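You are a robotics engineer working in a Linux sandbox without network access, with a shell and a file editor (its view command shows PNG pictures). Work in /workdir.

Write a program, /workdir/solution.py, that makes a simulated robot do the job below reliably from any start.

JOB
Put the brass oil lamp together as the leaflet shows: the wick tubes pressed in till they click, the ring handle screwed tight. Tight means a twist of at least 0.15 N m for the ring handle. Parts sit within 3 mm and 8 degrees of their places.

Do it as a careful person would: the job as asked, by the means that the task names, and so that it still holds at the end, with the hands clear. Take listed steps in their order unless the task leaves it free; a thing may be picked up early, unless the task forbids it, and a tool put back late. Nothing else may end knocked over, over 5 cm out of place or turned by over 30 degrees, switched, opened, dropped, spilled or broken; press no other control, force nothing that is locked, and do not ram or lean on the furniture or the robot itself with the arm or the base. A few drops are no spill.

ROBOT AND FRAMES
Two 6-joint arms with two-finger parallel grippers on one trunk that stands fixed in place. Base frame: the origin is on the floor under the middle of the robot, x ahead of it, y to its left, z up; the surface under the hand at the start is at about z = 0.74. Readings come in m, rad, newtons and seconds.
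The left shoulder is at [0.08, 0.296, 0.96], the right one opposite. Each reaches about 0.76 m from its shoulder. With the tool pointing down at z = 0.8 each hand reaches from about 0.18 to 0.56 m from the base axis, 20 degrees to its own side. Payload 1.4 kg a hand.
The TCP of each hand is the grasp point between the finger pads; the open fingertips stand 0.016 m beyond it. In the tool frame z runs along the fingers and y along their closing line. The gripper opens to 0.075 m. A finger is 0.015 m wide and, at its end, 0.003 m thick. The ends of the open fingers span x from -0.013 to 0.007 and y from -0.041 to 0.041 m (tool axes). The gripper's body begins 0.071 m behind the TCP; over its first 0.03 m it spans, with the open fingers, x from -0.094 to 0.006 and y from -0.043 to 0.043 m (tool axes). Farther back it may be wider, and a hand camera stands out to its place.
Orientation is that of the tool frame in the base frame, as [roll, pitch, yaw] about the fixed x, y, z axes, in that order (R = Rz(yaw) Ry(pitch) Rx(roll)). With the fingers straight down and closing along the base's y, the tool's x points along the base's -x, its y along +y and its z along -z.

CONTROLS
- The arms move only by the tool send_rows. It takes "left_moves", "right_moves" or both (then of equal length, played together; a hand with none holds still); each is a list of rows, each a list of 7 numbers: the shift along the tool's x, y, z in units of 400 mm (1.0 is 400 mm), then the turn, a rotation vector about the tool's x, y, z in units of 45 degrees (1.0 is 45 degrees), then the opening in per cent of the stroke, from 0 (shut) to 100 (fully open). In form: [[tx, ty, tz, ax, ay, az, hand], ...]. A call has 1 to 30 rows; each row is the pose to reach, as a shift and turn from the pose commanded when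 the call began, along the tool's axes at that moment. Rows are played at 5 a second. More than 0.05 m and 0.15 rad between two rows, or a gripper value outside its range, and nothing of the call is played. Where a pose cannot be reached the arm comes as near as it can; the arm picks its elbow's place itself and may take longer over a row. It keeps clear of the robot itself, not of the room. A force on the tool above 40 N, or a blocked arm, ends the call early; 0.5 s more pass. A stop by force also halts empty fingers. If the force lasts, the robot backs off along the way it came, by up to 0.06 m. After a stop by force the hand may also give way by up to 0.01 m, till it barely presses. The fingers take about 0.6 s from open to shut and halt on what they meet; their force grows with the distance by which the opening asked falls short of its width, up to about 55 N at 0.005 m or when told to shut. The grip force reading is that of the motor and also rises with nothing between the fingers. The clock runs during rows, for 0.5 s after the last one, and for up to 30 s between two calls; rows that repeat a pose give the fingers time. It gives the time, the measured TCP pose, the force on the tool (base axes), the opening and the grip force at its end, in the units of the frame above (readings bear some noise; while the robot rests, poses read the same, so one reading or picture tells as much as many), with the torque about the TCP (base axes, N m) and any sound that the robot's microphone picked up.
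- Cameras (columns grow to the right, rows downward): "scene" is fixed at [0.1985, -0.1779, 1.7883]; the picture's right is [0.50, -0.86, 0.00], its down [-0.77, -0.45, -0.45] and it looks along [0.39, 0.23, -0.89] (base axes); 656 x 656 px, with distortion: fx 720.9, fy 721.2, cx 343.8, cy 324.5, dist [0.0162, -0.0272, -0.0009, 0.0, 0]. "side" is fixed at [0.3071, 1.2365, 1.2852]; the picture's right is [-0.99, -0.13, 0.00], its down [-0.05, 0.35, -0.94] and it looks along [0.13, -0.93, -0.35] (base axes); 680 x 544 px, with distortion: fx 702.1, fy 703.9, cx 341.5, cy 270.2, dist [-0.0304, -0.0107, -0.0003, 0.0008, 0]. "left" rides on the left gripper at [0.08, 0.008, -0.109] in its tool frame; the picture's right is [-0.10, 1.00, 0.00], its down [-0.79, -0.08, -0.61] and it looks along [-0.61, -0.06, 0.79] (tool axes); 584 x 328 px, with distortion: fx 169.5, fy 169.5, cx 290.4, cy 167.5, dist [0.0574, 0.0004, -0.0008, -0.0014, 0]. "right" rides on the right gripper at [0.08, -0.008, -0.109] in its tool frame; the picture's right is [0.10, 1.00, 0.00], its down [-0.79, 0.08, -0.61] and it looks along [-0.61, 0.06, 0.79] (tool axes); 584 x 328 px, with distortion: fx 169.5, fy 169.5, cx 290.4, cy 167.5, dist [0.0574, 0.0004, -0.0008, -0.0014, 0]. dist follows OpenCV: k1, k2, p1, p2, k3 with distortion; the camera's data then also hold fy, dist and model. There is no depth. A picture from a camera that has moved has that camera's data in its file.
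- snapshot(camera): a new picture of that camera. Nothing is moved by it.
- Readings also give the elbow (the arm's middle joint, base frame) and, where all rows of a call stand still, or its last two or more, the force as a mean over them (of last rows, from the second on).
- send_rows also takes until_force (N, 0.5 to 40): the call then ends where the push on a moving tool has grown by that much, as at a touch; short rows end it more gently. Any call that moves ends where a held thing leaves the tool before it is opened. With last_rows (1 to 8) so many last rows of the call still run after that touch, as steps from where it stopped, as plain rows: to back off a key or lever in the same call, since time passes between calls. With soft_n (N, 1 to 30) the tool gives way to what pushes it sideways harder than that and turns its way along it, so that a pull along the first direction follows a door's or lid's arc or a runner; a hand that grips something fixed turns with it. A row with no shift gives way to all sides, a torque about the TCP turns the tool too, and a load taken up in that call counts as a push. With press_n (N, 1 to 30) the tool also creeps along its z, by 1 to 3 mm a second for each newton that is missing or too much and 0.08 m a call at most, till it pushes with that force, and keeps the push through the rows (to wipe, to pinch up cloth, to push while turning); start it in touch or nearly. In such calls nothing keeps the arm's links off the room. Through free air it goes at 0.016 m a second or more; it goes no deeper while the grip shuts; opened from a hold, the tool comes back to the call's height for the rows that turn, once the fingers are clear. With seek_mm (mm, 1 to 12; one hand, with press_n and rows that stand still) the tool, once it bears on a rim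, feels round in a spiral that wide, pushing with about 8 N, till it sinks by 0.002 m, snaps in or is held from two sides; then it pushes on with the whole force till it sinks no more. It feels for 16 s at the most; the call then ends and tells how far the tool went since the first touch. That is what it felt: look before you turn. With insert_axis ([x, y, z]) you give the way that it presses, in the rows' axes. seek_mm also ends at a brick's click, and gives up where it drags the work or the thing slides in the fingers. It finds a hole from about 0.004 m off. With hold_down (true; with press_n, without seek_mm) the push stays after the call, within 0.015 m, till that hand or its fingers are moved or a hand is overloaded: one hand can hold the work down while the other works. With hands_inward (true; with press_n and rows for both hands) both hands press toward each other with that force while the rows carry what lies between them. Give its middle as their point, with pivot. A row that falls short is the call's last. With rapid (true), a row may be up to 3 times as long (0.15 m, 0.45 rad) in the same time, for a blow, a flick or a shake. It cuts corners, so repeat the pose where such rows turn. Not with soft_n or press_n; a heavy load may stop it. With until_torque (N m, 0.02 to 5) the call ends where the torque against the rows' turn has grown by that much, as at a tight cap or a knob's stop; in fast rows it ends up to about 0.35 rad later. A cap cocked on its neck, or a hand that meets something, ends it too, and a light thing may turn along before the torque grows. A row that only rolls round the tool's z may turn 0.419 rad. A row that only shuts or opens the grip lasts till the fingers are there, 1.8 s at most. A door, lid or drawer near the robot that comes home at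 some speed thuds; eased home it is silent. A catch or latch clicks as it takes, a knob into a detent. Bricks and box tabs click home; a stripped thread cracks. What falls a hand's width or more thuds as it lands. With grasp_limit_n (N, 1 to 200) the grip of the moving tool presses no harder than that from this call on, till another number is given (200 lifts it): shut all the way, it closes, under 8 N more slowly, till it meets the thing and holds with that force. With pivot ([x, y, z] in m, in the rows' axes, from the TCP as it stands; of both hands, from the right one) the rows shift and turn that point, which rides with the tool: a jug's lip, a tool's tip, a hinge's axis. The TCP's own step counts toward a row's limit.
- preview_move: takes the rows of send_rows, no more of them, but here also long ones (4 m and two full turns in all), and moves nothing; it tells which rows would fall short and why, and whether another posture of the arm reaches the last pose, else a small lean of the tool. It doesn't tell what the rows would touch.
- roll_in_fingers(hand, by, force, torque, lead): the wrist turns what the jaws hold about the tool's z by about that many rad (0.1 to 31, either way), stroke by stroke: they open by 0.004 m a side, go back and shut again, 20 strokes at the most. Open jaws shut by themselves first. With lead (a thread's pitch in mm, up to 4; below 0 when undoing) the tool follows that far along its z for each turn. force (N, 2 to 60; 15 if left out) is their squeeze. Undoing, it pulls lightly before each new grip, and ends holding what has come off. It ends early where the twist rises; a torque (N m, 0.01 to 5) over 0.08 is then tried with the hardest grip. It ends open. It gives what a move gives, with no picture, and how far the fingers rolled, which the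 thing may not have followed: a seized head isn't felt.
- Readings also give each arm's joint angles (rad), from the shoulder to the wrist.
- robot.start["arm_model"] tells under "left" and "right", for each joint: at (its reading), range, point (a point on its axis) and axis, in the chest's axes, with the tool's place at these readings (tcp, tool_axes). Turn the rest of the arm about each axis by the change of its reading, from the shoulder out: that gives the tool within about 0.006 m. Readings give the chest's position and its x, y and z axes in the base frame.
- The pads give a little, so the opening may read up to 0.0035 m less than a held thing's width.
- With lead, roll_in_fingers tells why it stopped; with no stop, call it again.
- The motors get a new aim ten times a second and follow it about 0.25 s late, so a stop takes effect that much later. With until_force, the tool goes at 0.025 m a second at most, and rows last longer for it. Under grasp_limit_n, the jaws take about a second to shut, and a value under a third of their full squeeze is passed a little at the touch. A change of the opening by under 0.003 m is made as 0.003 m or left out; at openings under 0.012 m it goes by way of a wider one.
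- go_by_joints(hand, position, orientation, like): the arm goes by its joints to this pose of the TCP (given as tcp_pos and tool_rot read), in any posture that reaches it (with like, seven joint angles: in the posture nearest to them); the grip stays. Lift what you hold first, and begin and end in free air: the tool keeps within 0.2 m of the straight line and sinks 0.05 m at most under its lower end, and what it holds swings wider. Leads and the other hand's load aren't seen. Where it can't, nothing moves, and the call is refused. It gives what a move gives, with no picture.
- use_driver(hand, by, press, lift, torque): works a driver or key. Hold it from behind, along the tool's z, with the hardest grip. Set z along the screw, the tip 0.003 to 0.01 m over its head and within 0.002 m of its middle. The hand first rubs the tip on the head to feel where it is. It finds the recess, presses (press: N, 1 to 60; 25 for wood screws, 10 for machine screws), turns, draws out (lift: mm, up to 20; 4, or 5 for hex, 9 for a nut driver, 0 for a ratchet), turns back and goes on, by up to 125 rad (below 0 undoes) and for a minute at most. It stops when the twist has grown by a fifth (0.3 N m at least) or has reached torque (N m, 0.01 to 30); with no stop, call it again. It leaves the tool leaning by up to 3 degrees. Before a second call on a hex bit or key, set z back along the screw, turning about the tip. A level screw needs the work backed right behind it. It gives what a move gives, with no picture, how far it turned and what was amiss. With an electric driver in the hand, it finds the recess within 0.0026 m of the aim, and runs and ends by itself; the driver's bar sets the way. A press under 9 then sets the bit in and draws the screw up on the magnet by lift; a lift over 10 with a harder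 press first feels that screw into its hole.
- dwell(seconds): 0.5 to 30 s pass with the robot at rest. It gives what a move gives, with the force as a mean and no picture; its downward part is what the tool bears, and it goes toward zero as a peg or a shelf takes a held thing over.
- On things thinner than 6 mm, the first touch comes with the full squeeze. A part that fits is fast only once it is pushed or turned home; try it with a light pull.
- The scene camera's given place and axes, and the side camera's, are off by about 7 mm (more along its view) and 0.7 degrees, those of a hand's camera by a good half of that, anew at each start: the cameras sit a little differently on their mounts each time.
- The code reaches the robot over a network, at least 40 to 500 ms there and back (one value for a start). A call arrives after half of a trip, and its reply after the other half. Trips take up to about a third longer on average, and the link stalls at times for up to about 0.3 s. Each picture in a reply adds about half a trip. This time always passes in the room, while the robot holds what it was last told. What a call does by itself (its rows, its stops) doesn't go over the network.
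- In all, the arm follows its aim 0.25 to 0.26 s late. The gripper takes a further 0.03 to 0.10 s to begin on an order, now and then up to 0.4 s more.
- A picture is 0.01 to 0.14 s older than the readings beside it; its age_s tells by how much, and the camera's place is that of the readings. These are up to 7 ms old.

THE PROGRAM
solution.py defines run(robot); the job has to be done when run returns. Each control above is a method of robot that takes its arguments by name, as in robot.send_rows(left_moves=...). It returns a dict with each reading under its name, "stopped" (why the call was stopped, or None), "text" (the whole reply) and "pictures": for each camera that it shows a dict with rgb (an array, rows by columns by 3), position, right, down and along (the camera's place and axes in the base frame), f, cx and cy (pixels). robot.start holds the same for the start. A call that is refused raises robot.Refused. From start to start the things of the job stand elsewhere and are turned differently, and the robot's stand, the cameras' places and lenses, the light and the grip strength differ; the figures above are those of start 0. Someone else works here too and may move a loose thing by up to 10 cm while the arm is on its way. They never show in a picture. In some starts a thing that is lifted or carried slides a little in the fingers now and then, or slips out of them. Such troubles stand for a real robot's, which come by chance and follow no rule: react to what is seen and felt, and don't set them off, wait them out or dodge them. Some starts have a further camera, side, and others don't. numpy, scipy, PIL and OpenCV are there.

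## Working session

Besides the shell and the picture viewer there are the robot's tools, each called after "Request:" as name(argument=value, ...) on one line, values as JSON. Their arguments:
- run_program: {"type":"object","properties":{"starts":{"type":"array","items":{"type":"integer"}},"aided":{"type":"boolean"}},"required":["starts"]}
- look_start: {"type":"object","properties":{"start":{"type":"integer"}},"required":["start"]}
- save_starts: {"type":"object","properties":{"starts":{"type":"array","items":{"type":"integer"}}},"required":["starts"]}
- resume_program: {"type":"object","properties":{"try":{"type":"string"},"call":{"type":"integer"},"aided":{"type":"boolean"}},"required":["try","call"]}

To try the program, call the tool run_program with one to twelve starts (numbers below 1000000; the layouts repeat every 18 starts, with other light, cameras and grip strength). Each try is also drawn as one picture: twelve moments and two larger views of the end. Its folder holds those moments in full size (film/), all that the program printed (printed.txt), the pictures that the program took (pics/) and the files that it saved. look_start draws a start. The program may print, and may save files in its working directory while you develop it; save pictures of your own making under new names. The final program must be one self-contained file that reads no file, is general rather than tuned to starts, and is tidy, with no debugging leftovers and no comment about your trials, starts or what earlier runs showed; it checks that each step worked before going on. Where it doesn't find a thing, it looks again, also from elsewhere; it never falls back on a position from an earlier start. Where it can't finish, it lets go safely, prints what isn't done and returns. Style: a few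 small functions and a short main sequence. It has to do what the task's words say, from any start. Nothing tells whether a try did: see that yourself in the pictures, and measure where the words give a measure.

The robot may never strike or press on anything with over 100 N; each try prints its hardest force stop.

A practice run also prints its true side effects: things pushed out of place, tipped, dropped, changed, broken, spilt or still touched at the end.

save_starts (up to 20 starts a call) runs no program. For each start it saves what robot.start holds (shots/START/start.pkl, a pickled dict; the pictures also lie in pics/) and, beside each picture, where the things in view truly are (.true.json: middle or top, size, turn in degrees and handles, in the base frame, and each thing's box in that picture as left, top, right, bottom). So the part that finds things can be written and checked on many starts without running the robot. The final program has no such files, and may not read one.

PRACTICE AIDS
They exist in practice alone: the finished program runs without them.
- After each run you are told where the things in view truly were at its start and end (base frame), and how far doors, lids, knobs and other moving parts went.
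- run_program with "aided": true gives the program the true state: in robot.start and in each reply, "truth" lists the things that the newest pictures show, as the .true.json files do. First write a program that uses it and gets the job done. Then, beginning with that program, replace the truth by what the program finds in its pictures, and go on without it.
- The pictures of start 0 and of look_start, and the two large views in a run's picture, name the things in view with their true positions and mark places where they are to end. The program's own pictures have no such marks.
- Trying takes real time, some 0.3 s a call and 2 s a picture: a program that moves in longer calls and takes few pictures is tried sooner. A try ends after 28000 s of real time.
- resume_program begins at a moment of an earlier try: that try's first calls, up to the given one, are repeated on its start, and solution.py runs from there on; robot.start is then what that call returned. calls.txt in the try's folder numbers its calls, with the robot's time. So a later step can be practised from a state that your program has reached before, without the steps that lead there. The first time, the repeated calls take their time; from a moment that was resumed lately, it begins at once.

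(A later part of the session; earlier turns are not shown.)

```bash
cd /workdir && cat src/0_geometry.py src/4_finding.py
```

```text
"""Put the brass oil lamp together: foot, stem, font, three wick tubes, cover, ring handle.

Outlines of the parts and fingers are matched to the pictures, and a Kalman filter turns the matches
into the places of the parts and the errors of the arms and cameras. Lengths are in metres and
angles in radians, except in the shape tables, which are in millimetres.
"""
from collections import namedtuple
from itertools import product

import cv2
import numpy as np
from scipy.spatial.transform import Rotation

TABLE = 0.74
SIDE = {"left": 1, "right": -1}
PARTNER = {"left": "right", "right": "left"}
RNG = np.random.default_rng(0)
inv, norm, rad = np.linalg.inv, np.linalg.norm, np.radians


class Trouble(Exception):
    """A step did not work."""


# ---------------------------------------------------------------- poses and arm kinematics

def shift(x, y, z):
    xyz = np.stack(np.broadcast_arrays(x, y, z), -1)
    T = np.tile(np.eye(4), xyz.shape[:-1] + (1, 1))
    T[..., :3, 3] = xyz
    return T


def spin(axis, angle):
    T = np.tile(np.eye(4), np.shape(angle) + (1, 1))
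    i, j = (axis + 1) % 3, (axis + 2) % 3
    T[..., i, i] = T[..., j, j] = np.cos(angle)
    T[..., j, i], T[..., i, j] = np.sin(angle), -np.sin(angle)
    return T


def pose(R, position):
    T = shift(*position)
    T[:3, :3] = Rotation.from_matrix(R).as_matrix()
    return T


def motion(x):
    """The pose for a shift x[:3] and a rotation vector x[3:]."""
    T = shift(*x[:3])
    T[:3, :3] = cv2.Rodrigues(np.array(x[3:], float))[0]
    return T


def gap(A, B):
    """Shift and rotation vector from A to B, in A's axes."""
    D = inv(A) @ B
    return np.r_[D[:3, 3], Rotation.from_matrix(D[:3, :3]).as_rotvec()]


def apply(T, X):
    return X @ np.swapaxes(T[..., :3, :3], -1, -2) + T[..., None, :3, 3]


def adjoint(T):
    A = np.kron(np.eye(2), T[:3, :3])
    A[:3, 3:] = np.cross(T[:3, 3], T[:3, :3].T).T
    return A


DOWN = np.diag([-1.0, 1, -1, 1])
FLANGE = DOWN @ shift(0.044, 0, 0.1663)
AXES = (2, 1, 1, 1, 0, 2)
LINKS = (np.eye(4), shift(0.02, 0, 0), shift(0, 0, 0.264) @ spin(1, -np.pi / 2),
         shift(0.245, 0, 0.06) @ spin(1, -np.pi / 2), shift(0, 0, -0.074), np.eye(4))
LOWEST = np.array([-1.9, -1.536, 0.4, -1.536, -1.536, -2.059])
HIGHEST = np.array([1.9, 2.059, 3.054, 1.536, 1.536, 2.059])


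def mount(hand):
    return shift(0.06, 0.3 * SIDE[hand], 0.96)


def chain(base, q):
    """The frames of the six joints and of the tool."""
    frames = [base]
    for k in range(6):
        frames.append(frames[-1] @ LINKS[k] @ spin(AXES[k], q[..., k]))
    return frames[1:] + [frames[-1] @ FLANGE]


def solve(base, T):
    """Joint angles for tool poses; NaN where the arm is too short."""
    W = inv(base) @ T @ inv(FLANGE)
    yaw = np.arctan2(W[..., 1, 3], W[..., 0, 3])
    M = spin(2, -yaw) @ W
    pitch = np.arctan2(M[..., 0, 2], M[..., 2, 2])
    x, z = M[..., 0, 3] - 0.02 + 0.074 * np.sin(pitch), M[..., 2, 3] + 0.074 * np.cos(pitch)
    upper, fore = 0.264, np.hypot(0.245, 0.06)
    with np.errstate(invalid="ignore"):
        bend = np.arccos((x * x + z * z - upper ** 2 - fore ** 2) / (2 * upper * fore))
    shoulder = np.arctan2(x, z) - np.arctan2(fore * np.sin(bend), upper + fore * np.cos(bend))
    elbow = bend + np.arctan2(0.06, 0.245)
    return np.stack([yaw, shoulder, elbow, pitch + np.pi - shoulder - elbow,
                     -np.arcsin(np.clip(M[..., 1, 2], -1, 1)), np.arctan2(M[..., 1, 0], M[..., 1, 1])], -1)


def leeway(q):
    """How far the joints are from their limits."""
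    return np.nan_to_num(np.minimum(q - LOWEST, HIGHEST - q).min(-1), nan=-1)


def torque(F, mass, centre):
    """The torque of a weight about each joint of the frames F."""
    return np.stack([(np.cross(centre - f[..., :3, 3], [0, 0, -9.81 * mass]) * f[..., :3, axis]).sum(-1)
                     for f, axis in zip(F, AXES)], -1)


def weight_torques(q, load):
    """The torques of the hand's own weight and of a load (mass, place in the tool's axes)."""
    F = chain(np.eye(4), q)
    own = torque(F, 0.9, F[4][..., :3, 3] + 0.05 * F[6][..., :3, 2])
    own[..., :4] += torque(F, 0.45, (F[3][..., :3, 3] + F[4][..., :3, 3]) / 2)[..., :4]
    return own, torque(F, load[0], apply(F[6], load[1][None])[..., 0, :])


# ---------------------------------------------------------------- finding things

RESTS = {  # the size of a thing's details (mm), and how it can rest, the usual way first: the tilt of its axis and
    "leaflet": (15, {0: 360}),  # the turn after which it then looks the same (degrees)
    "foot": (5, {0: 0}),
    "board": (7, {0: 180}),
    "font": (4, {0: 120, 180: 120, 48: 360, 90: 360}),
    "ring": (3, {98: 360}),
    "cover": (3, {0: 0, 139: 360, 180: 0}),
    "stem": (3, {0: 0, -90: 180}),
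    "tube": (2.5, {90: 360}),
}
TUBES = ["tube 1", "tube 2", "tube 3"]
THINGS = [*RESTS][:-1] + TUBES
PARTS = ["foot", "stem", "font", *TUBES, "cover", "ring"]
ANCHOR = np.array([[0, 0, 0.01]])  # a point that lies within each part


def middle(name, T):
    return apply(T, shape_of(name).middle[None])[..., 0, :]


def lowest(name, T):
    return (T[..., 2, :3] @ shape_of(name).points.T).min(-1) + T[..., 2, 3]


def resting(name, tilt):
    """The pose of a thing that rests with its anchor over the origin."""
    T = spin(0, rad(tilt)) @ spin(2, np.pi / 2 * (name == "font")) @ shift(*-ANCHOR[0])
    return shift(0, 0, -lowest(name, T)) @ T


def settled(name, T):
    """The resting pose on the table that is nearest to T."""
    rests = np.array([resting(name, tilt) for tilt in RESTS[kind(name)][1]])
    rests = (spin(2, rad(np.arange(360)))[:, None] @ rests).reshape(-1, 4, 4)
    rest = rests[((rests[:, :3, :3] * T[:3, :3]).sum(1) @ [name == "font", 0, 9]).argmax()]
    return shift(*(middle(name, T) - middle(name, rest))[:2], TABLE) @ rest


def from_props(belief, points):
    """How far points are from what a part may lean on: the board and the foot's plate."""
    props = [(belief[name] @ T, size) for name in {"board", "foot"} & {*belief.parts}
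             for T, size in shape_of(name).solids[:2]]
    return np.min([points[..., 2]] + [distance(points, *prop) for prop in props], 0)


def propped(belief, name, T):
    return name in PARTS[1:] and from_props(belief, apply(T, shape_of(name).points)).min() < 0.01


def doubt(belief, name, T, far, turn):
    """How far (mm, degrees) a resting thing may be from the pose T, in its own axes."""
    height, tilt = (0.2, 0.1) if T[2, 2] > 0.99 or name in TUBES else (0.3, 1) if name == "ring" else (1, 4)
    height, tilt = (min(far, 8), turn) if propped(belief, name, T) else (height, tilt)
    return adjoint(inv(T) @ shift(*middle(name, T))) @ spread(far, far, height, tilt, tilt, turn)


def rested(belief, name, T, eye):
    """T moved along the line of sight till the thing just touches the table or a prop."""
    ray = middle(name, T) - eye
    moves = np.linspace(0.03, -0.03, 61)[:, None] * ray / ray[2]
    points = apply(T, shape_of(name).points[::3]) + moves[:, None]
    free = np.minimum(points[..., 2] - TABLE, from_props(belief, points)).min(1) > -0.001
    return shift(*moves[max(np.cumprod(free).sum() - 1, 0)]) @ T


def variants(belief, name, T, eye):
    """The poses that are easily taken for T."""
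    centre = shift(0, 0, 0.015 if name in TUBES else shape_of(name).middle[2])
    poses = [T, T @ centre @ spin(0, np.pi) @ inv(centre)] if name in TUBES else [T]
    if propped(belief, name, T):
        turns = [spin(2, rad(roll)) @ spin(0, rad(tilt)) @ spin(2, -rad(roll) * (name != "ring"))
                 for roll in (range(-60, 91, 30) if name == "ring" else (0, 90)) for tilt in (-20, 0, 20)]
        return [rested(belief, name, U @ centre @ turn @ inv(centre), eye) for U in poses for turn in turns]
    return poses


def matched(belief, name, camera, picture, T, L, hidden):
    """The score and pose of the best fit of a thing near T."""
    view = inv(belief[camera + " camera"])
    z, _, share, _ = picture.match(shape_of(name), view @ T, L, hidden)
    T = T @ motion(L @ z)
    return (share + picture.likeness(shape_of(name), view @ T, hidden)) / 2, T


def best(options):
    return max(options, key=lambda option: option[0], default=(-np.inf, None))


def refit(belief, name, camera, picture, guess):
    """The score and pose of the best fit of a resting thing near a guess; a leaning one is likelier to lie low."""
    eye, hidden, fits = belief[camera + " camera"][:3, 3], belief.cover(camera, picture, name), []
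    for T in variants(belief, name, guess, eye):
        score, T = matched(belief, name, camera, picture, T, doubt(belief, name, T, 4, 11), hidden)
        if propped(belief, name, T):
            U = rested(belief, name, T, eye)
            score, T = score - 4 * ((U - settled(name, U))[2] @ [*shape_of(name).middle, 1] + abs(U - T)[2, 3] - 0.01), U
        fits.append((score, T))
    return best(fits)


def table_grid(step):
    x, y = np.mgrid[0.15:1.0:step, -0.7:0.7:step]
    return np.stack([x, y, np.full_like(x, TABLE)], -1)


def guesses(belief, name, camera, picture, tilt, near):
    """Scores and poses at which the outline of a thing that rests at this tilt runs round its stuff: the best three."""
    shape, (detail, periods), eye = shape_of(name), RESTS[kind(name)], belief[camera + " camera"]
    places, rest, found, chosen = table_grid(detail / 1000).reshape(-1, 3), resting(name, tilt), [], []
    if near is None:
        near = eye[:3, 3] + eye[:3, 2] * (eye[2, 3] - TABLE) / max(-eye[2, 2], 0.5)
    else:
        places = places[norm((places - near)[:, :2], axis=1) < 0.14]
    reach = detail / 1000 * picture.data["f"] / norm(near - eye[:3, 3])
    layer = cv2.GaussianBlur(picture.paper() if name == "leaflet" else picture.brass, (0, 0), 0.5 * reach)
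    places[from_props(belief, places) < 0.001, 2] += 2 * shape_of("board").middle[2]
    U = picture.pixels(apply(inv(eye), places + apply(rest, ANCHOR)))
    places = places[(lookup(layer, U) > 0.15) & ((U > 0) & (U < picture.size)).all(1)]
    count = int(12 * periods[tilt] * shape.radius / detail) + 1
    for turn in spin(2, np.linspace(0, rad(periods[tilt]), count, False)) @ rest:
        X, _, n, _ = picture.outline(shape, inv(eye) @ shift(*near[:2], TABLE) @ turn, picture.blank())
        some = RNG.permutation(len(X))[:80]
        U, step = picture.pixels(apply(inv(eye), places[:, None] + apply(turn, X[some]))), 0.7 * reach * n[some]
        scores = (lookup(layer, U - step) - lookup(layer, U + step)).sum(1) / max(len(some), 30)
        found += [(scores[k], shift(*places[k]) @ turn) for k in np.argsort(-scores)[:60]]
    for score, T in sorted(found, key=lambda guess: -guess[0]):
        if len(chosen) < 3 and all(norm(middle(name, T) - middle(name, U)) > 0.02 for _, U in chosen):
            chosen.append((score, T))
    return [guess for guess in chosen if guess[0] > 0.5 * chosen[0][0]]


def find(belief, name, camera, picture, last=None):
    """Search a picture for a thing, all over or near its last pose, and take it in if it is there."""
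    near, found = None if last is None else middle(name, last), []
    for rank, tilt in enumerate([*RESTS[kind(name)][1]][:None if name in belief.lost else 1]):
        fits = guesses(belief, name, camera, picture, tilt, near)
        if name != "leaflet":
            starts = [T for _, T in fits] + [last] * (last is not None and not rank)
            fits = [refit(belief, name, camera, picture, T) for T in starts]
        found += [(score - 0.03 * (rank > 0) + 0.15 * (last is not None and norm(middle(name, T) - near) < 0.03), T)
                  for score, T in fits if score > (0.2 if name == "leaflet" else 0.57)]
    score, T = best(found)
    belief.trace.append((name, 1, max(score, 0), 0 if T is None else np.degrees(np.arccos(T[2, 2] * 0.9999))))#DEV
    if found:
        belief.add(name, T, doubt(belief, name, T, 20, 8))
        if name != "leaflet":
            belief.observe(name, camera, picture)


def survey(belief, camera, picture, wanted, last=None):
    """Wipe the known things out of a picture and search it for the wanted ones, the large ones first."""
    picture.erase(picture.glare(0.005 * picture.data["f"] / (picture.pose[2, 3] - TABLE)), 1)
    for name in sorted(THINGS, key=lambda name: name not in belief.parts):
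        if name in wanted and name not in belief.parts:
            find(belief, name, camera, picture, last)
            if name not in belief.parts and name in PARTS:
                return
        if name in belief.parts:
            mask = picture.draw(picture.blank(), shape_of(name), belief.relation(name, camera + " camera")[0])
            picture.discount(mask) if name == "board" else picture.erase(picture.coarse(mask, 2))


def table_room(belief, picture):
    """Places on the table, and how far round each the scene camera shows table."""
    places, view = table_grid(0.005), inv(belief["scene camera"])
    level = np.log(cv2.GaussianBlur(picture.light, (0, 0), 1.5) + 10)
    bare = np.uint8((cv2.morphologyEx(level, cv2.MORPH_GRADIENT, disc(2)) < 0.12) & (abs(picture.colour) < 0.15))
    things = np.vstack([apply(view @ belief[name], shape_of(name).points) for name in belief.parts])
    hull = cv2.fillConvexPoly(0 * bare, cv2.convexHull(picture.pixels(things).astype(np.int32)), 1)
    bare = np.pad((bare | cv2.dilate(hull, disc(9)))[1:-1, 1:-1], 1)
    room = cv2.distanceTransform(lookup(bare, picture.pixels(apply(view, places))), cv2.DIST_L2, 5) * 0.005
    return places[::2, ::2].reshape(-1, 3), room[::2, ::2].ravel()
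```

```bash
cd /workdir && cat src/1_shapes.py src/2_vision.py
```

```text
# ---------------------------------------------------------------- shapes

BRASS, WHITE, DARK = range(3)


def lathe(profile, n=36):
    p = np.array(profile, float)
    p = np.vstack([p[:1]] + [np.linspace(a, b, int(abs(b[1] - a[1]) / 25) + 2)[1:] for a, b in zip(p, p[1:])])
    r, z = p.T[:, :, None] / 1000
    t = np.arange(n) * 2 * np.pi / n
    return np.stack([r * np.cos(t), r * np.sin(t), z + 0 * t], -1)


def pipe(path, radius, n=16):
    """A round bar along a path in the x-z plane."""
    x, z = np.array(path, float).T[:, :, None] / 1000
    slope = np.arctan2(np.gradient(z, axis=0), np.gradient(x, axis=0))
    t = np.arange(n) * 2 * np.pi / n
    a, b = radius / 1000 * np.cos(t), radius / 1000 * np.sin(t)
    return np.stack([x + a * np.sin(slope), b + 0 * x, z - a * np.cos(slope)], -1)


def block(T, hx, hy, hz, radius=0.0):
    """A solid for collision checks: a box with rounded upright edges, so also a cylinder."""
    return T, np.array([hx, hy, hz, radius])


def drum(radius, bottom, top, T=np.eye(4)):
    return block(T @ shift(0, 0, (bottom + top) / 2000), 0, 0, (top - bottom) / 2000, radius / 1000)


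def distance(X, T, size):
    a = abs((X - T[:3, 3]) @ T[:3, :3]) - size[:3]
    out = np.maximum(a, 0)
    side = np.hypot(out[..., 0], out[..., 1]) + np.minimum(np.maximum(a[..., 0], a[..., 1]), 0) - size[3]
    return np.hypot(np.maximum(side, 0), out[..., 2]) + np.minimum(np.maximum(side, a[..., 2]), 0)


class Shape:
    """A mesh made of stacks of rings, and the solids that enclose it."""

    def __init__(self, grids, solids=(), stuff=None):
        self.solids, self.points = solids, np.vstack([g.reshape(-1, 3) for g in grids])
        edges, faces, normals, centres, kinds, self.bands = [], [], [], [], [], []
        first_point = first_face = 0
        for g, made in zip(grids, stuff or [BRASS] * len(grids)):
            (m, n), h = g.shape[:2], np.roll(g, -1, 1)
            v, f = first_point + np.arange(m * n).reshape(m, n), first_face + np.arange(m * n - n).reshape(-1, n)
            normals.append(np.cross(h[:-1] - g[1:], h[1:] - g[:-1]).reshape(-1, 3))
            centres.append((g[1:] + g[:-1] + h[1:] + h[:-1]).reshape(-1, 3) / 4)
            edges += [np.c_[v[:-1].ravel(), v[1:].ravel()], np.c_[v[1:-1].ravel(), np.roll(v, -1, 1)[1:-1].ravel()]]
            faces += [np.c_[f.ravel(), np.roll(f, 1, 1).ravel()], np.c_[f[:-1].ravel(), f[1:].ravel()]]
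            kinds.append(np.full(len(edges[-1]) + len(edges[-2]), made))
            self.bands += [v[i:i + 2].ravel() for i in range(m - 1)]
            first_point, first_face = first_point + m * n, first_face + m * n - n
        self.edges, self.faces, self.kinds = np.vstack(edges), np.vstack(faces), np.concatenate(kinds)
        self.normals = np.vstack(normals) / (norm(np.vstack(normals), axis=1)[:, None] + 1e-15)
        self.offsets = (self.normals * np.vstack(centres)).sum(1)
        self.middle = (self.points.min(0) + self.points.max(0)) * [0, 0.5, 0.5]
        self.radius = norm(self.points - self.middle, axis=1).max()


def font_shape():
    grids = [lathe([(0, 0), (16.6, 0), (16.5, 2.6), (24.5, 10.8), (30.8, 18.9), (34.1, 27.5), (33.4, 34.5),
                    (31.1, 38.7), (24.6, 42.4), (23, 45.2), (23, 56), (0, 56)])]
    solids = [drum(34, 12, 35), drum(30, 5, 39), drum(23, 0, 56)]
    for socket in SOCKETS:
        turn = socket @ inv(SOCKETS[0])
        grids += [apply(socket, lathe([(0, -26), (3.9, -25.9), (9, -19.5), (9.4, 0), (0, 0)], 24)),
                  apply(turn, pipe([(26, 28.8), (32, 25.5), (38, 22.8), (44, 22), (50, 23.2), (56, 24.9)], 5.2))]
        solids += [drum(9.5, -26, 0, socket), block(turn @ shift(0.045, 0, 0.024), 0.015, 0.005, 0.007)]
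    return Shape(grids, solids)


def slab(T, hx, hy, hz, others=()):
    sides = np.linspace([(1, -1), (1, 1), (-1, 1), (-1, -1)], [(1, 1), (-1, 1), (-1, -1), (1, -1)], 6, False, axis=1)
    grid = [np.pad(sides.reshape(-1, 2) * [k * hx, k * hy], ((0, 0), (0, 1)), constant_values=z)
            for k, z in ((0, -hz), (1, -hz), (1, hz), (0, hz))]
    return Shape([apply(T, np.array(grid))], [block(T, hx, hy, hz), *others])


def finger_shape(width):
    grids = []
    for side in (1, -1):
        g = np.array([[(front, 0, z), (front, thick, z), (back, thick / 2, z), (back, 0, z)]
                      for z, front, back, thick in FINGER]) / 1000 + [0, width / 2, 0]
        g = np.r_[[0 * g[0] + g[0].mean(0)], g, [0 * g[0] + g[-1].mean(0)]]
        grids.append((g * [1, side, 1])[:, ::side])
    body = [[(-44 + 51 * k * x, 55 * k * y, z) for x, y in ((1, -1), (1, 1), (-1, 1), (-1, -1))]
            for k, z in ((0, -100), (1, -100), (1, -53), (0, -53))]
    return Shape(grids + [np.array(body) / 1000], stuff=[DARK] * 3)


def hand_balls(width):
    """Spheres (x, y, z, radius) that fill the gripper and its camera, in the tool's axes."""
    balls = [(x, side * (width * 500 + thick / 2), z, thick / 2) for z, front, back, thick in FINGER
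             for x in np.linspace(front - thick / 2, back + thick / 2, 4) for side in (1, -1)]
    balls += [(x, y, z, 14) for x in (-5, -31, -57, -83) for y in (-36, -12, 12, 36) for z in (-68, -90)]
    balls += [(-44, 0, -120, 36), (-44, 0, -160, 38), (-5, 0, -117, 14), (20, 0, -117, 12), (42, 0, -117, 12),
              (62, 0, -117, 12), (85, 0, -115, 22)]
    return np.array(balls) / 1000


def arm_balls(frames, balls):
    """Centres and radii of spheres round the tool, the wrist and (the last twelve) the arm's two long links."""
    shoulder, elbow, wrist = (frames[k][..., None, :3, 3] for k in (1, 2, 3))
    links = [apply(frames[4], np.array([[0.035, 0, 0], [0.07, 0, 0]]))]
    links += [end + (elbow - end) * np.linspace(0, 1, 6)[:, None] for end in (wrist, shoulder)]
    return np.concatenate([apply(frames[6], balls[:, :3])] + links, -2), np.r_[balls[:, 3], [0.04] * 8, [0.05] * 6]


FINGER = [(-58, 7, -94, 24), (-46, 7, -62, 20.8), (-34, 7, -40.3, 15.9), (-20, 7, -31.5, 9.9), (-8, 7, -23.8, 6),
          (0, 7, -19, 4.7), (8, 7, -12.2, 3.2), (14, 7, -6.8, 2.1), (16, 4.2, -4.6, 1.5)]  # z, front, back, thickness
KEEP_OUT = [block(shift(0, 0, 0.77), 0.18, 0.45, 0.1), drum(75, 800, 2000, shift(-0.05, 0, 0)),  # platform, pole
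            *(block(shift(0.5, side, TABLE), 0.8, 0.3, 0.2) for side in (1, -1))]  # the table's far ends
UNSEEN = block(shift(0.6, 0, TABLE + 0.1), 0.42, 0.8, 0.1)  # where parts may be till they are found
UPPER_ARM = block(shift(0, 0, 0.1), 0, 0, 0.19, 0.055)
SOCKETS = spin(2, rad([0, 120, 240])) @ shift(0.0603, 0, 0.046)
FACE = spin(0, rad(-30)) @ shift(0, 0, 0.153)  # of the leaflet, from the middle of its front edge
HALF_STEM = [(0, 0), (15, 0), (15, 8), (10.9, 10.6), (10.3, 16), (13.4, 24.7), (15.2, 31.5)]
LOOP = [(21.2 * np.sin(t), 40.5 - 21.1 * np.cos(t)) for t in np.linspace(0, 2 * np.pi, 41)]
WICK = [lathe([(0, 27), (3.2, 27), (3.2, 36), (2, 38), (0, 38)], 16)]
SHAPES = {
    "foot": Shape([lathe([(0, 0), (57, 0), (57, 4.8), (56.6, 8.4), (47.3, 12.2), (34.6, 16.4), (21.4, 22.2),
                          (14.7, 28.4), (16.6, 31.5), (17, 34.8), (3.9, 35), (3.9, 192), (3, 194), (0, 194)], 60)],
                  [drum(57, 0, 14), drum(36, 0, 24), drum(17, 0, 35), drum(4, 0, 194)]),
    "stem": Shape([lathe(HALF_STEM + [(r, 70 - z) for r, z in HALF_STEM[::-1]])], [drum(15.5, 0, 70)]),
    "font": font_shape(),
    "tube": Shape([lathe([(0, 0), (4.6, 0), (5.1, 10.3), (8.85, 10.3), (8.85, 22.4), (4.3, 27.7), (0, 27.7)], 24)]
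                  + WICK,
                  [drum(5, 0, 38), drum(9, 11, 26)], [BRASS, WHITE]),
    "cover": Shape([lathe([(0, 0), (24.6, 0), (24.6, 8.7), (22.7, 12.7), (19.4, 15.6), (11.5, 18.8), (8.8, 21.2),
                           (8.8, 25), (0, 25)])], [drum(25, 0, 15), drum(12, 0, 25)]),
    "ring": Shape([lathe([(0, 0), (11, 0), (10.8, 14), (6, 20.4), (0, 20.4)], 24), pipe(LOOP, 3.9)],
                  [drum(11, 0, 18), drum(26, -4.5, 4.5, shift(0, 0, 0.0405) @ spin(0, np.pi / 2))]),
    "board": slab(shift(0, 0, 0.009), 0.075, 0.05, 0.009),
    "leaflet": slab(FACE, 0.21, 0.003, 0.153,
                    [block(FACE, 0.22, 0.012, 0.16), block(shift(0, 0.1, 0), 0.215, 0.1, 0.006)]),
}


def kind(name):
    return name.split()[0]


def shape_of(name):
    return SHAPES[kind(name)]


# ---------------------------------------------------------------- matching outlines to a picture

class Picture:
    FINE = 3  # masks have this many cells for each pixel

    def __init__(self, data):
        self.data, rgb = data, data["rgb"].astype(np.float32)
        self.size = np.array(rgb.shape[1::-1])
        self.pose = pose(np.array([data["right"], data["down"], data["along"]]).T, data["position"])
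        few = rgb[::3, ::3].reshape(-1, 3)
        level = few.mean(1)
        grey = (np.ptp(few, axis=1) < 0.3 * level + 4) & (level > 30) & (level < 240)
        cast = np.median(few[grey] / level[grey, None], 0) if grey.any() else np.ones(3, np.float32)
        self.rgb = np.where(rgb.min(2, keepdims=True) > 250, rgb, rgb / cast)
        r, g, b = cv2.split(cv2.GaussianBlur(self.rgb, (0, 0), 0.5))
        self.colour = (0.6 * r + 0.4 * g - b) / (np.minimum(r, 200) + 12)
        hue = np.clip(((g - b) / (abs(r - b) + 1) - 0.3) / 0.15, 0, 1) * np.clip((r - g + 14) / 8, 0, 1)
        self.brass = np.clip((self.colour - 0.14) / 0.24, 0, 1) * np.maximum(hue, np.clip(self.colour * 10 - 5, 0, 1))
        self.light = (r + g + b) / 3
        self.layers = np.dstack([self.rgb @ np.float32([0.6, 0.4, -1]), self.rgb.mean(2), self.brass])

    def paper(self):
        """Where there is something light that is printed on."""
        light = ((self.light > 1.45 * np.percentile(self.light, 35)) & (self.colour < 0.2)).astype(np.float32)
        sheet = cv2.morphologyEx(light, cv2.MORPH_CLOSE, disc(30))
        return sheet * np.clip(cv2.blur((sheet - light) * self.brass, (121, 121)) * 50, 0, 1)

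    def glare(self, size):
        """Where brass mirrors a lamp: white patches beside it, of that radius at least."""
        white = cv2.morphologyEx((self.light > 225).astype(np.uint8), cv2.MORPH_CLOSE, disc(size))
        return cv2.morphologyEx(white, cv2.MORPH_OPEN, disc(size)) * cv2.dilate(self.brass, disc(4 * size)) > 0.7

    def coarse(self, mask, margin=0):
        """A fine mask as one of pixels, grown by a margin."""
        share = cv2.resize(mask * 255, tuple(self.size), interpolation=cv2.INTER_AREA)
        return cv2.dilate(share, disc(margin)) > 127

    def erase(self, where, brass=0):
        self.layers[..., 2] = self.brass = np.where(where, brass, self.brass).astype(np.float32)

    def discount(self, board):
        """Where the wooden board is, only what is yellower than its wood counts as brass."""
        inside = self.coarse(board)
        if inside.sum() > 50:
            wood = min(np.percentile(self.colour[inside], 40), 0.45)
            self.erase(self.coarse(board, 4), self.brass * np.clip((self.colour - wood - 0.04) / 0.12, 0, 1))

    def pixels(self, Y):
        """Where points given in the camera's axes show."""
        d = self.data
        x, y = (np.clip(Y[..., k] / np.maximum(Y[..., 2], 1e-3), -3, 3) for k in (0, 1))
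        r2 = np.minimum(x * x + y * y, (self.size[0] / d["f"]) ** 2 * 0.36)
        k1, k2, p1, p2 = d["dist"][:4]
        g = 1 + k1 * r2 + k2 * r2 * r2
        return np.stack([d["f"] * (x * g + 2 * p1 * x * y + p2 * (r2 + 2 * x * x)) + d["cx"],
                         d["fy"] * (y * g + p1 * (r2 + 2 * y * y) + 2 * p2 * x * y) + d["cy"]], -1)

    def flow(self, A, X):
        """How the pixels of a body's points move with each of its six small motions."""
        Y = apply(A, X)
        J = np.stack([(self.pixels(Y + 1e-5 * e) - self.pixels(Y)) * 1e5 for e in A[:3, :3].T], -1)
        return np.concatenate([J, np.cross(X[:, None], J)], -1)

    def blank(self):
        return np.zeros(self.size[::-1] * self.FINE, np.uint8)

    def draw(self, mask, shape, A):
        Y = apply(A, shape.points)
        U = np.round(((self.pixels(Y) + 0.5) * self.FINE - 0.5) * 8).astype(np.int32)
        for band in shape.bands:
            ahead = band[Y[band, 2] > 0.02]
            if len(ahead) > 2:
                cv2.fillConvexPoly(mask, cv2.convexHull(U[ahead]), 1, 8, 3)
        return mask

    def draw_balls(self, mask, Y, radii):
        t = np.arange(12) * np.pi / 6
        for centre, radius in zip(Y, radii):
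            if centre[2] > radius + 0.01:
                rim = centre + radius * np.c_[np.cos(t), np.sin(t), 0 * t] @ np.linalg.svd([centre])[2][::-1]
                cv2.fillConvexPoly(mask, (self.pixels(rim) * self.FINE).astype(np.int32), 1)

    def outline(self, shape, A, hidden):
        """Points of the shape's outline that `hidden` leaves free: place, pixel, normal, stuff."""
        facing = shape.normals @ inv(A)[:3, 3] - shape.offsets
        k = np.flatnonzero(facing[shape.faces[:, 0]] * facing[shape.faces[:, 1]] < 0)
        ends = apply(A, shape.points[shape.edges[k]])
        along = np.diff(self.pixels(ends), axis=1)[:, 0]
        count = (norm(along, axis=1) / 1.5 + k * 0.618 % 1).astype(int) * (ends[..., 2].min(1) > 0.05)
        i = np.repeat(np.arange(len(k)), count)
        t = ((np.arange(len(i)) - (np.cumsum(count) - count)[i] + 0.5) / count[i])[:, None]
        X = shape.points[shape.edges[k[i], 0]] * (1 - t) + shape.points[shape.edges[k[i], 1]] * t
        u, n = self.pixels(apply(A, X)), along[i, ::-1] * [1, -1] / norm(along[i], axis=1)[:, None]
        outward = self.pixels(apply(A, X + 1e-4 * shape.normals[shape.faces[k[i]]].sum(1))) - u
        n *= np.sign((outward * n).sum(1))[:, None]
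        free, own = ((u > 3) & (u < self.size - 4)).all(1), self.draw(self.blank(), shape, A)
        for mask, step in (own, 0.9), (own, 2.2), (hidden, -1), (hidden, 0.9), (hidden, 2.2):
            cell = np.clip(((u + n * step + 0.5) * self.FINE).astype(int), 0, self.size * self.FINE - 1)
            free &= mask[cell[:, 1], cell[:, 0]] == 0
        kinds = shape.kinds[k[i]]
        free &= (kinds == BRASS) | (kinds == DARK) & (X[:, 2] > np.where(X[:, 0] > 0, -0.045, -0.03))
        return X[free], u[free], n[free], kinds[free]

    def likeness(self, shape, A, hidden):
        """How much more brass there is within a shape than round it, and how light its white parts are."""
        own, seen = self.draw(self.blank(), shape, A), ~self.coarse(hidden)
        inside, around = self.coarse(own) & seen, self.coarse(own, 4) & ~self.coarse(own, 1) & seen
        if inside.sum() < max(20, 0.04 * own.sum()) or not around.any():
            return 0.0
        bonus = 0.0
        if WHITE in shape.kinds:
            inside &= ~self.coarse(self.draw(self.blank(), Shape(WICK), A))
            u = self.pixels(apply(A, np.array([[[0, 0, 0.032], [0, 0, 0.034]]])))
            bonus = np.clip(sample(self.light, u).max() / np.median(self.light[around]) - 1, 0, 0.4) / 2 - 0.15
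            bonus -= 0.2 * sample(self.brass, u).min()
        return self.brass[inside].sum() / (inside.sum() + 1) - self.brass[around].mean() + bonus

    def edges(self, u, n, kinds, reach):
        """How far out along each normal an edge of that stuff lies, and whether one was found."""
        s = np.arange(-reach - 2.5, reach + 2.6, 0.5)
        yellow, light, brass = np.moveaxis(sample(self.layers, u[:, None] + n[:, None] * s[:, None]), -1, 0)
        steps = np.stack([yellow[:, :-2] - yellow[:, 2:], 0.7 * (light[:, :-2] - light[:, 2:])], -1)
        kinds, s = kinds[:, None], s[5:-5]
        strength = np.hypot(np.maximum(steps[..., 0], 0) * (kinds != DARK), steps[..., 1])
        mid, fall = strength[:, 4:-4], steps[:, 4:-4, 1]
        inner, outer = np.maximum(brass[:, 1:-9], brass[:, 3:-7]), np.minimum(brass[:, 9:-1], brass[:, 10:])
        bright = (light[:, 3:-7] > 1.3 * light[:, 9:-1]) & (fall > 10)
        shiny = 0.5 * bright * (outer < 0.2) * (light[:, 3:-7] > 200)
        fitting = np.where(kinds == DARK, (fall < -2) * (inner < 0.5) * 50 / (light[:, 2:-8] + 20),
                           np.maximum(np.clip((inner - outer - 0.35) / 0.4, 0, 1), shiny))
        peak = (mid >= strength[:, 3:-5]) & (mid > strength[:, 5:-3]) & (mid > np.where(kinds == DARK, 2, 4))
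        score = peak * fitting * mid ** 0.3 * np.exp(-0.5 * (s / reach) ** 2)
        best, rows = score.argmax(1), np.arange(len(u))
        near = steps[rows[:, None], best[:, None] + np.arange(1, 8)]
        weight = (near * near[:, 3:4]).sum(2)
        weight = np.maximum(weight - 0.35 * weight[:, 3:4], 0)
        return s[best] + weight @ np.arange(-1.5, 2, 0.5) / (weight.sum(1) + 1e-9), score[rows, best] > 0

    def search(self, u, n, J):
        """Random search for the deviation (in standard units) that lays an outline round brass."""
        mean, spread = np.zeros(6), np.eye(6) * 1.7
        for tries in (3000, 800, 600, 600, 400, 400, 400):
            x = RNG.multivariate_normal(mean, spread, tries)
            blur = float(np.clip(np.sqrt(np.einsum("pam,mn,pan->p", J, spread, J).mean()) / 6, 0.6, 3))
            brass, U = cv2.GaussianBlur(self.brass, (0, 0), blur), u + np.tensordot(x, J, (1, 2))
            score = (sample(brass, U - n * (blur + 0.7)) - sample(brass, U + n * (blur + 0.7))).mean(1)
            top = x[np.argsort(0.004 * (x * x).sum(1) - score)[:30]]
            mean = top[:10].mean(0)
            spread = (top - mean).T @ (top - mean) / 26 + 0.14 * spread
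        return mean

    def match(self, shape, A, L, hidden):
        """Fit a shape expected at A @ motion(L @ z), z being standard normal. Returns z, the information
        about it, the share of the outline that lies on edges and the number of its points in view."""
        z, bias, information, share = np.zeros(6), 0.0, np.zeros((6, 6)), 0.0
        for reach in (None, 3, 2, 1.5, 1.5):
            B = A @ motion(L @ z)
            X, u, n, kinds = self.outline(shape, B, hidden)
            if len(u) < 14:
                return z, 0 * information, 0.0, 0
            J = self.flow(B, X) @ L
            if reach is None:
                some = RNG.permutation(np.flatnonzero(kinds == BRASS))[:120]
                if len(some) > 8 and np.sqrt((J ** 2).sum((1, 2)).mean()) > 1.2:
                    z = self.search(u[some], n[some], J[some])
                continue
            d, found = self.edges(u, n, kinds, reach)
            H, step = np.c_[np.einsum("pa,pam->pm", n, J), np.full(len(u), 0.15)], np.zeros(7)
            for _ in range(5):
                miss = d - 0.15 * bias - H @ step
                w = found / (1 + (miss / (0.3 * reach)) ** 2) / (0.35 + len(u) / 300)
                S = H.T @ (H * w[:, None])
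                step = np.linalg.solve(S + np.eye(7), H.T @ (w * (d - 0.15 * bias)) - np.r_[z, bias])
            z, bias, share = z + step[:6], bias + step[6], (found & (abs(miss) < 0.8)).mean()
            information = S[:6, :6] - np.outer(S[6, :6], S[6, :6]) / (S[6, 6] + 1)
        return z, information, share, len(u)


def disc(radius):
    return cv2.getStructuringElement(cv2.MORPH_ELLIPSE, (2 * round(radius) + 1,) * 2)


def lookup(image, U):
    cell = np.clip(U + 0.5, 0, np.array(image.shape[::-1]) - 1).astype(int)
    return image[cell[..., 1], cell[..., 0]]


def sample(image, U):
    return cv2.remap(image, U.astype(np.float32), None, cv2.INTER_LINEAR, borderMode=cv2.BORDER_REPLICATE)
```

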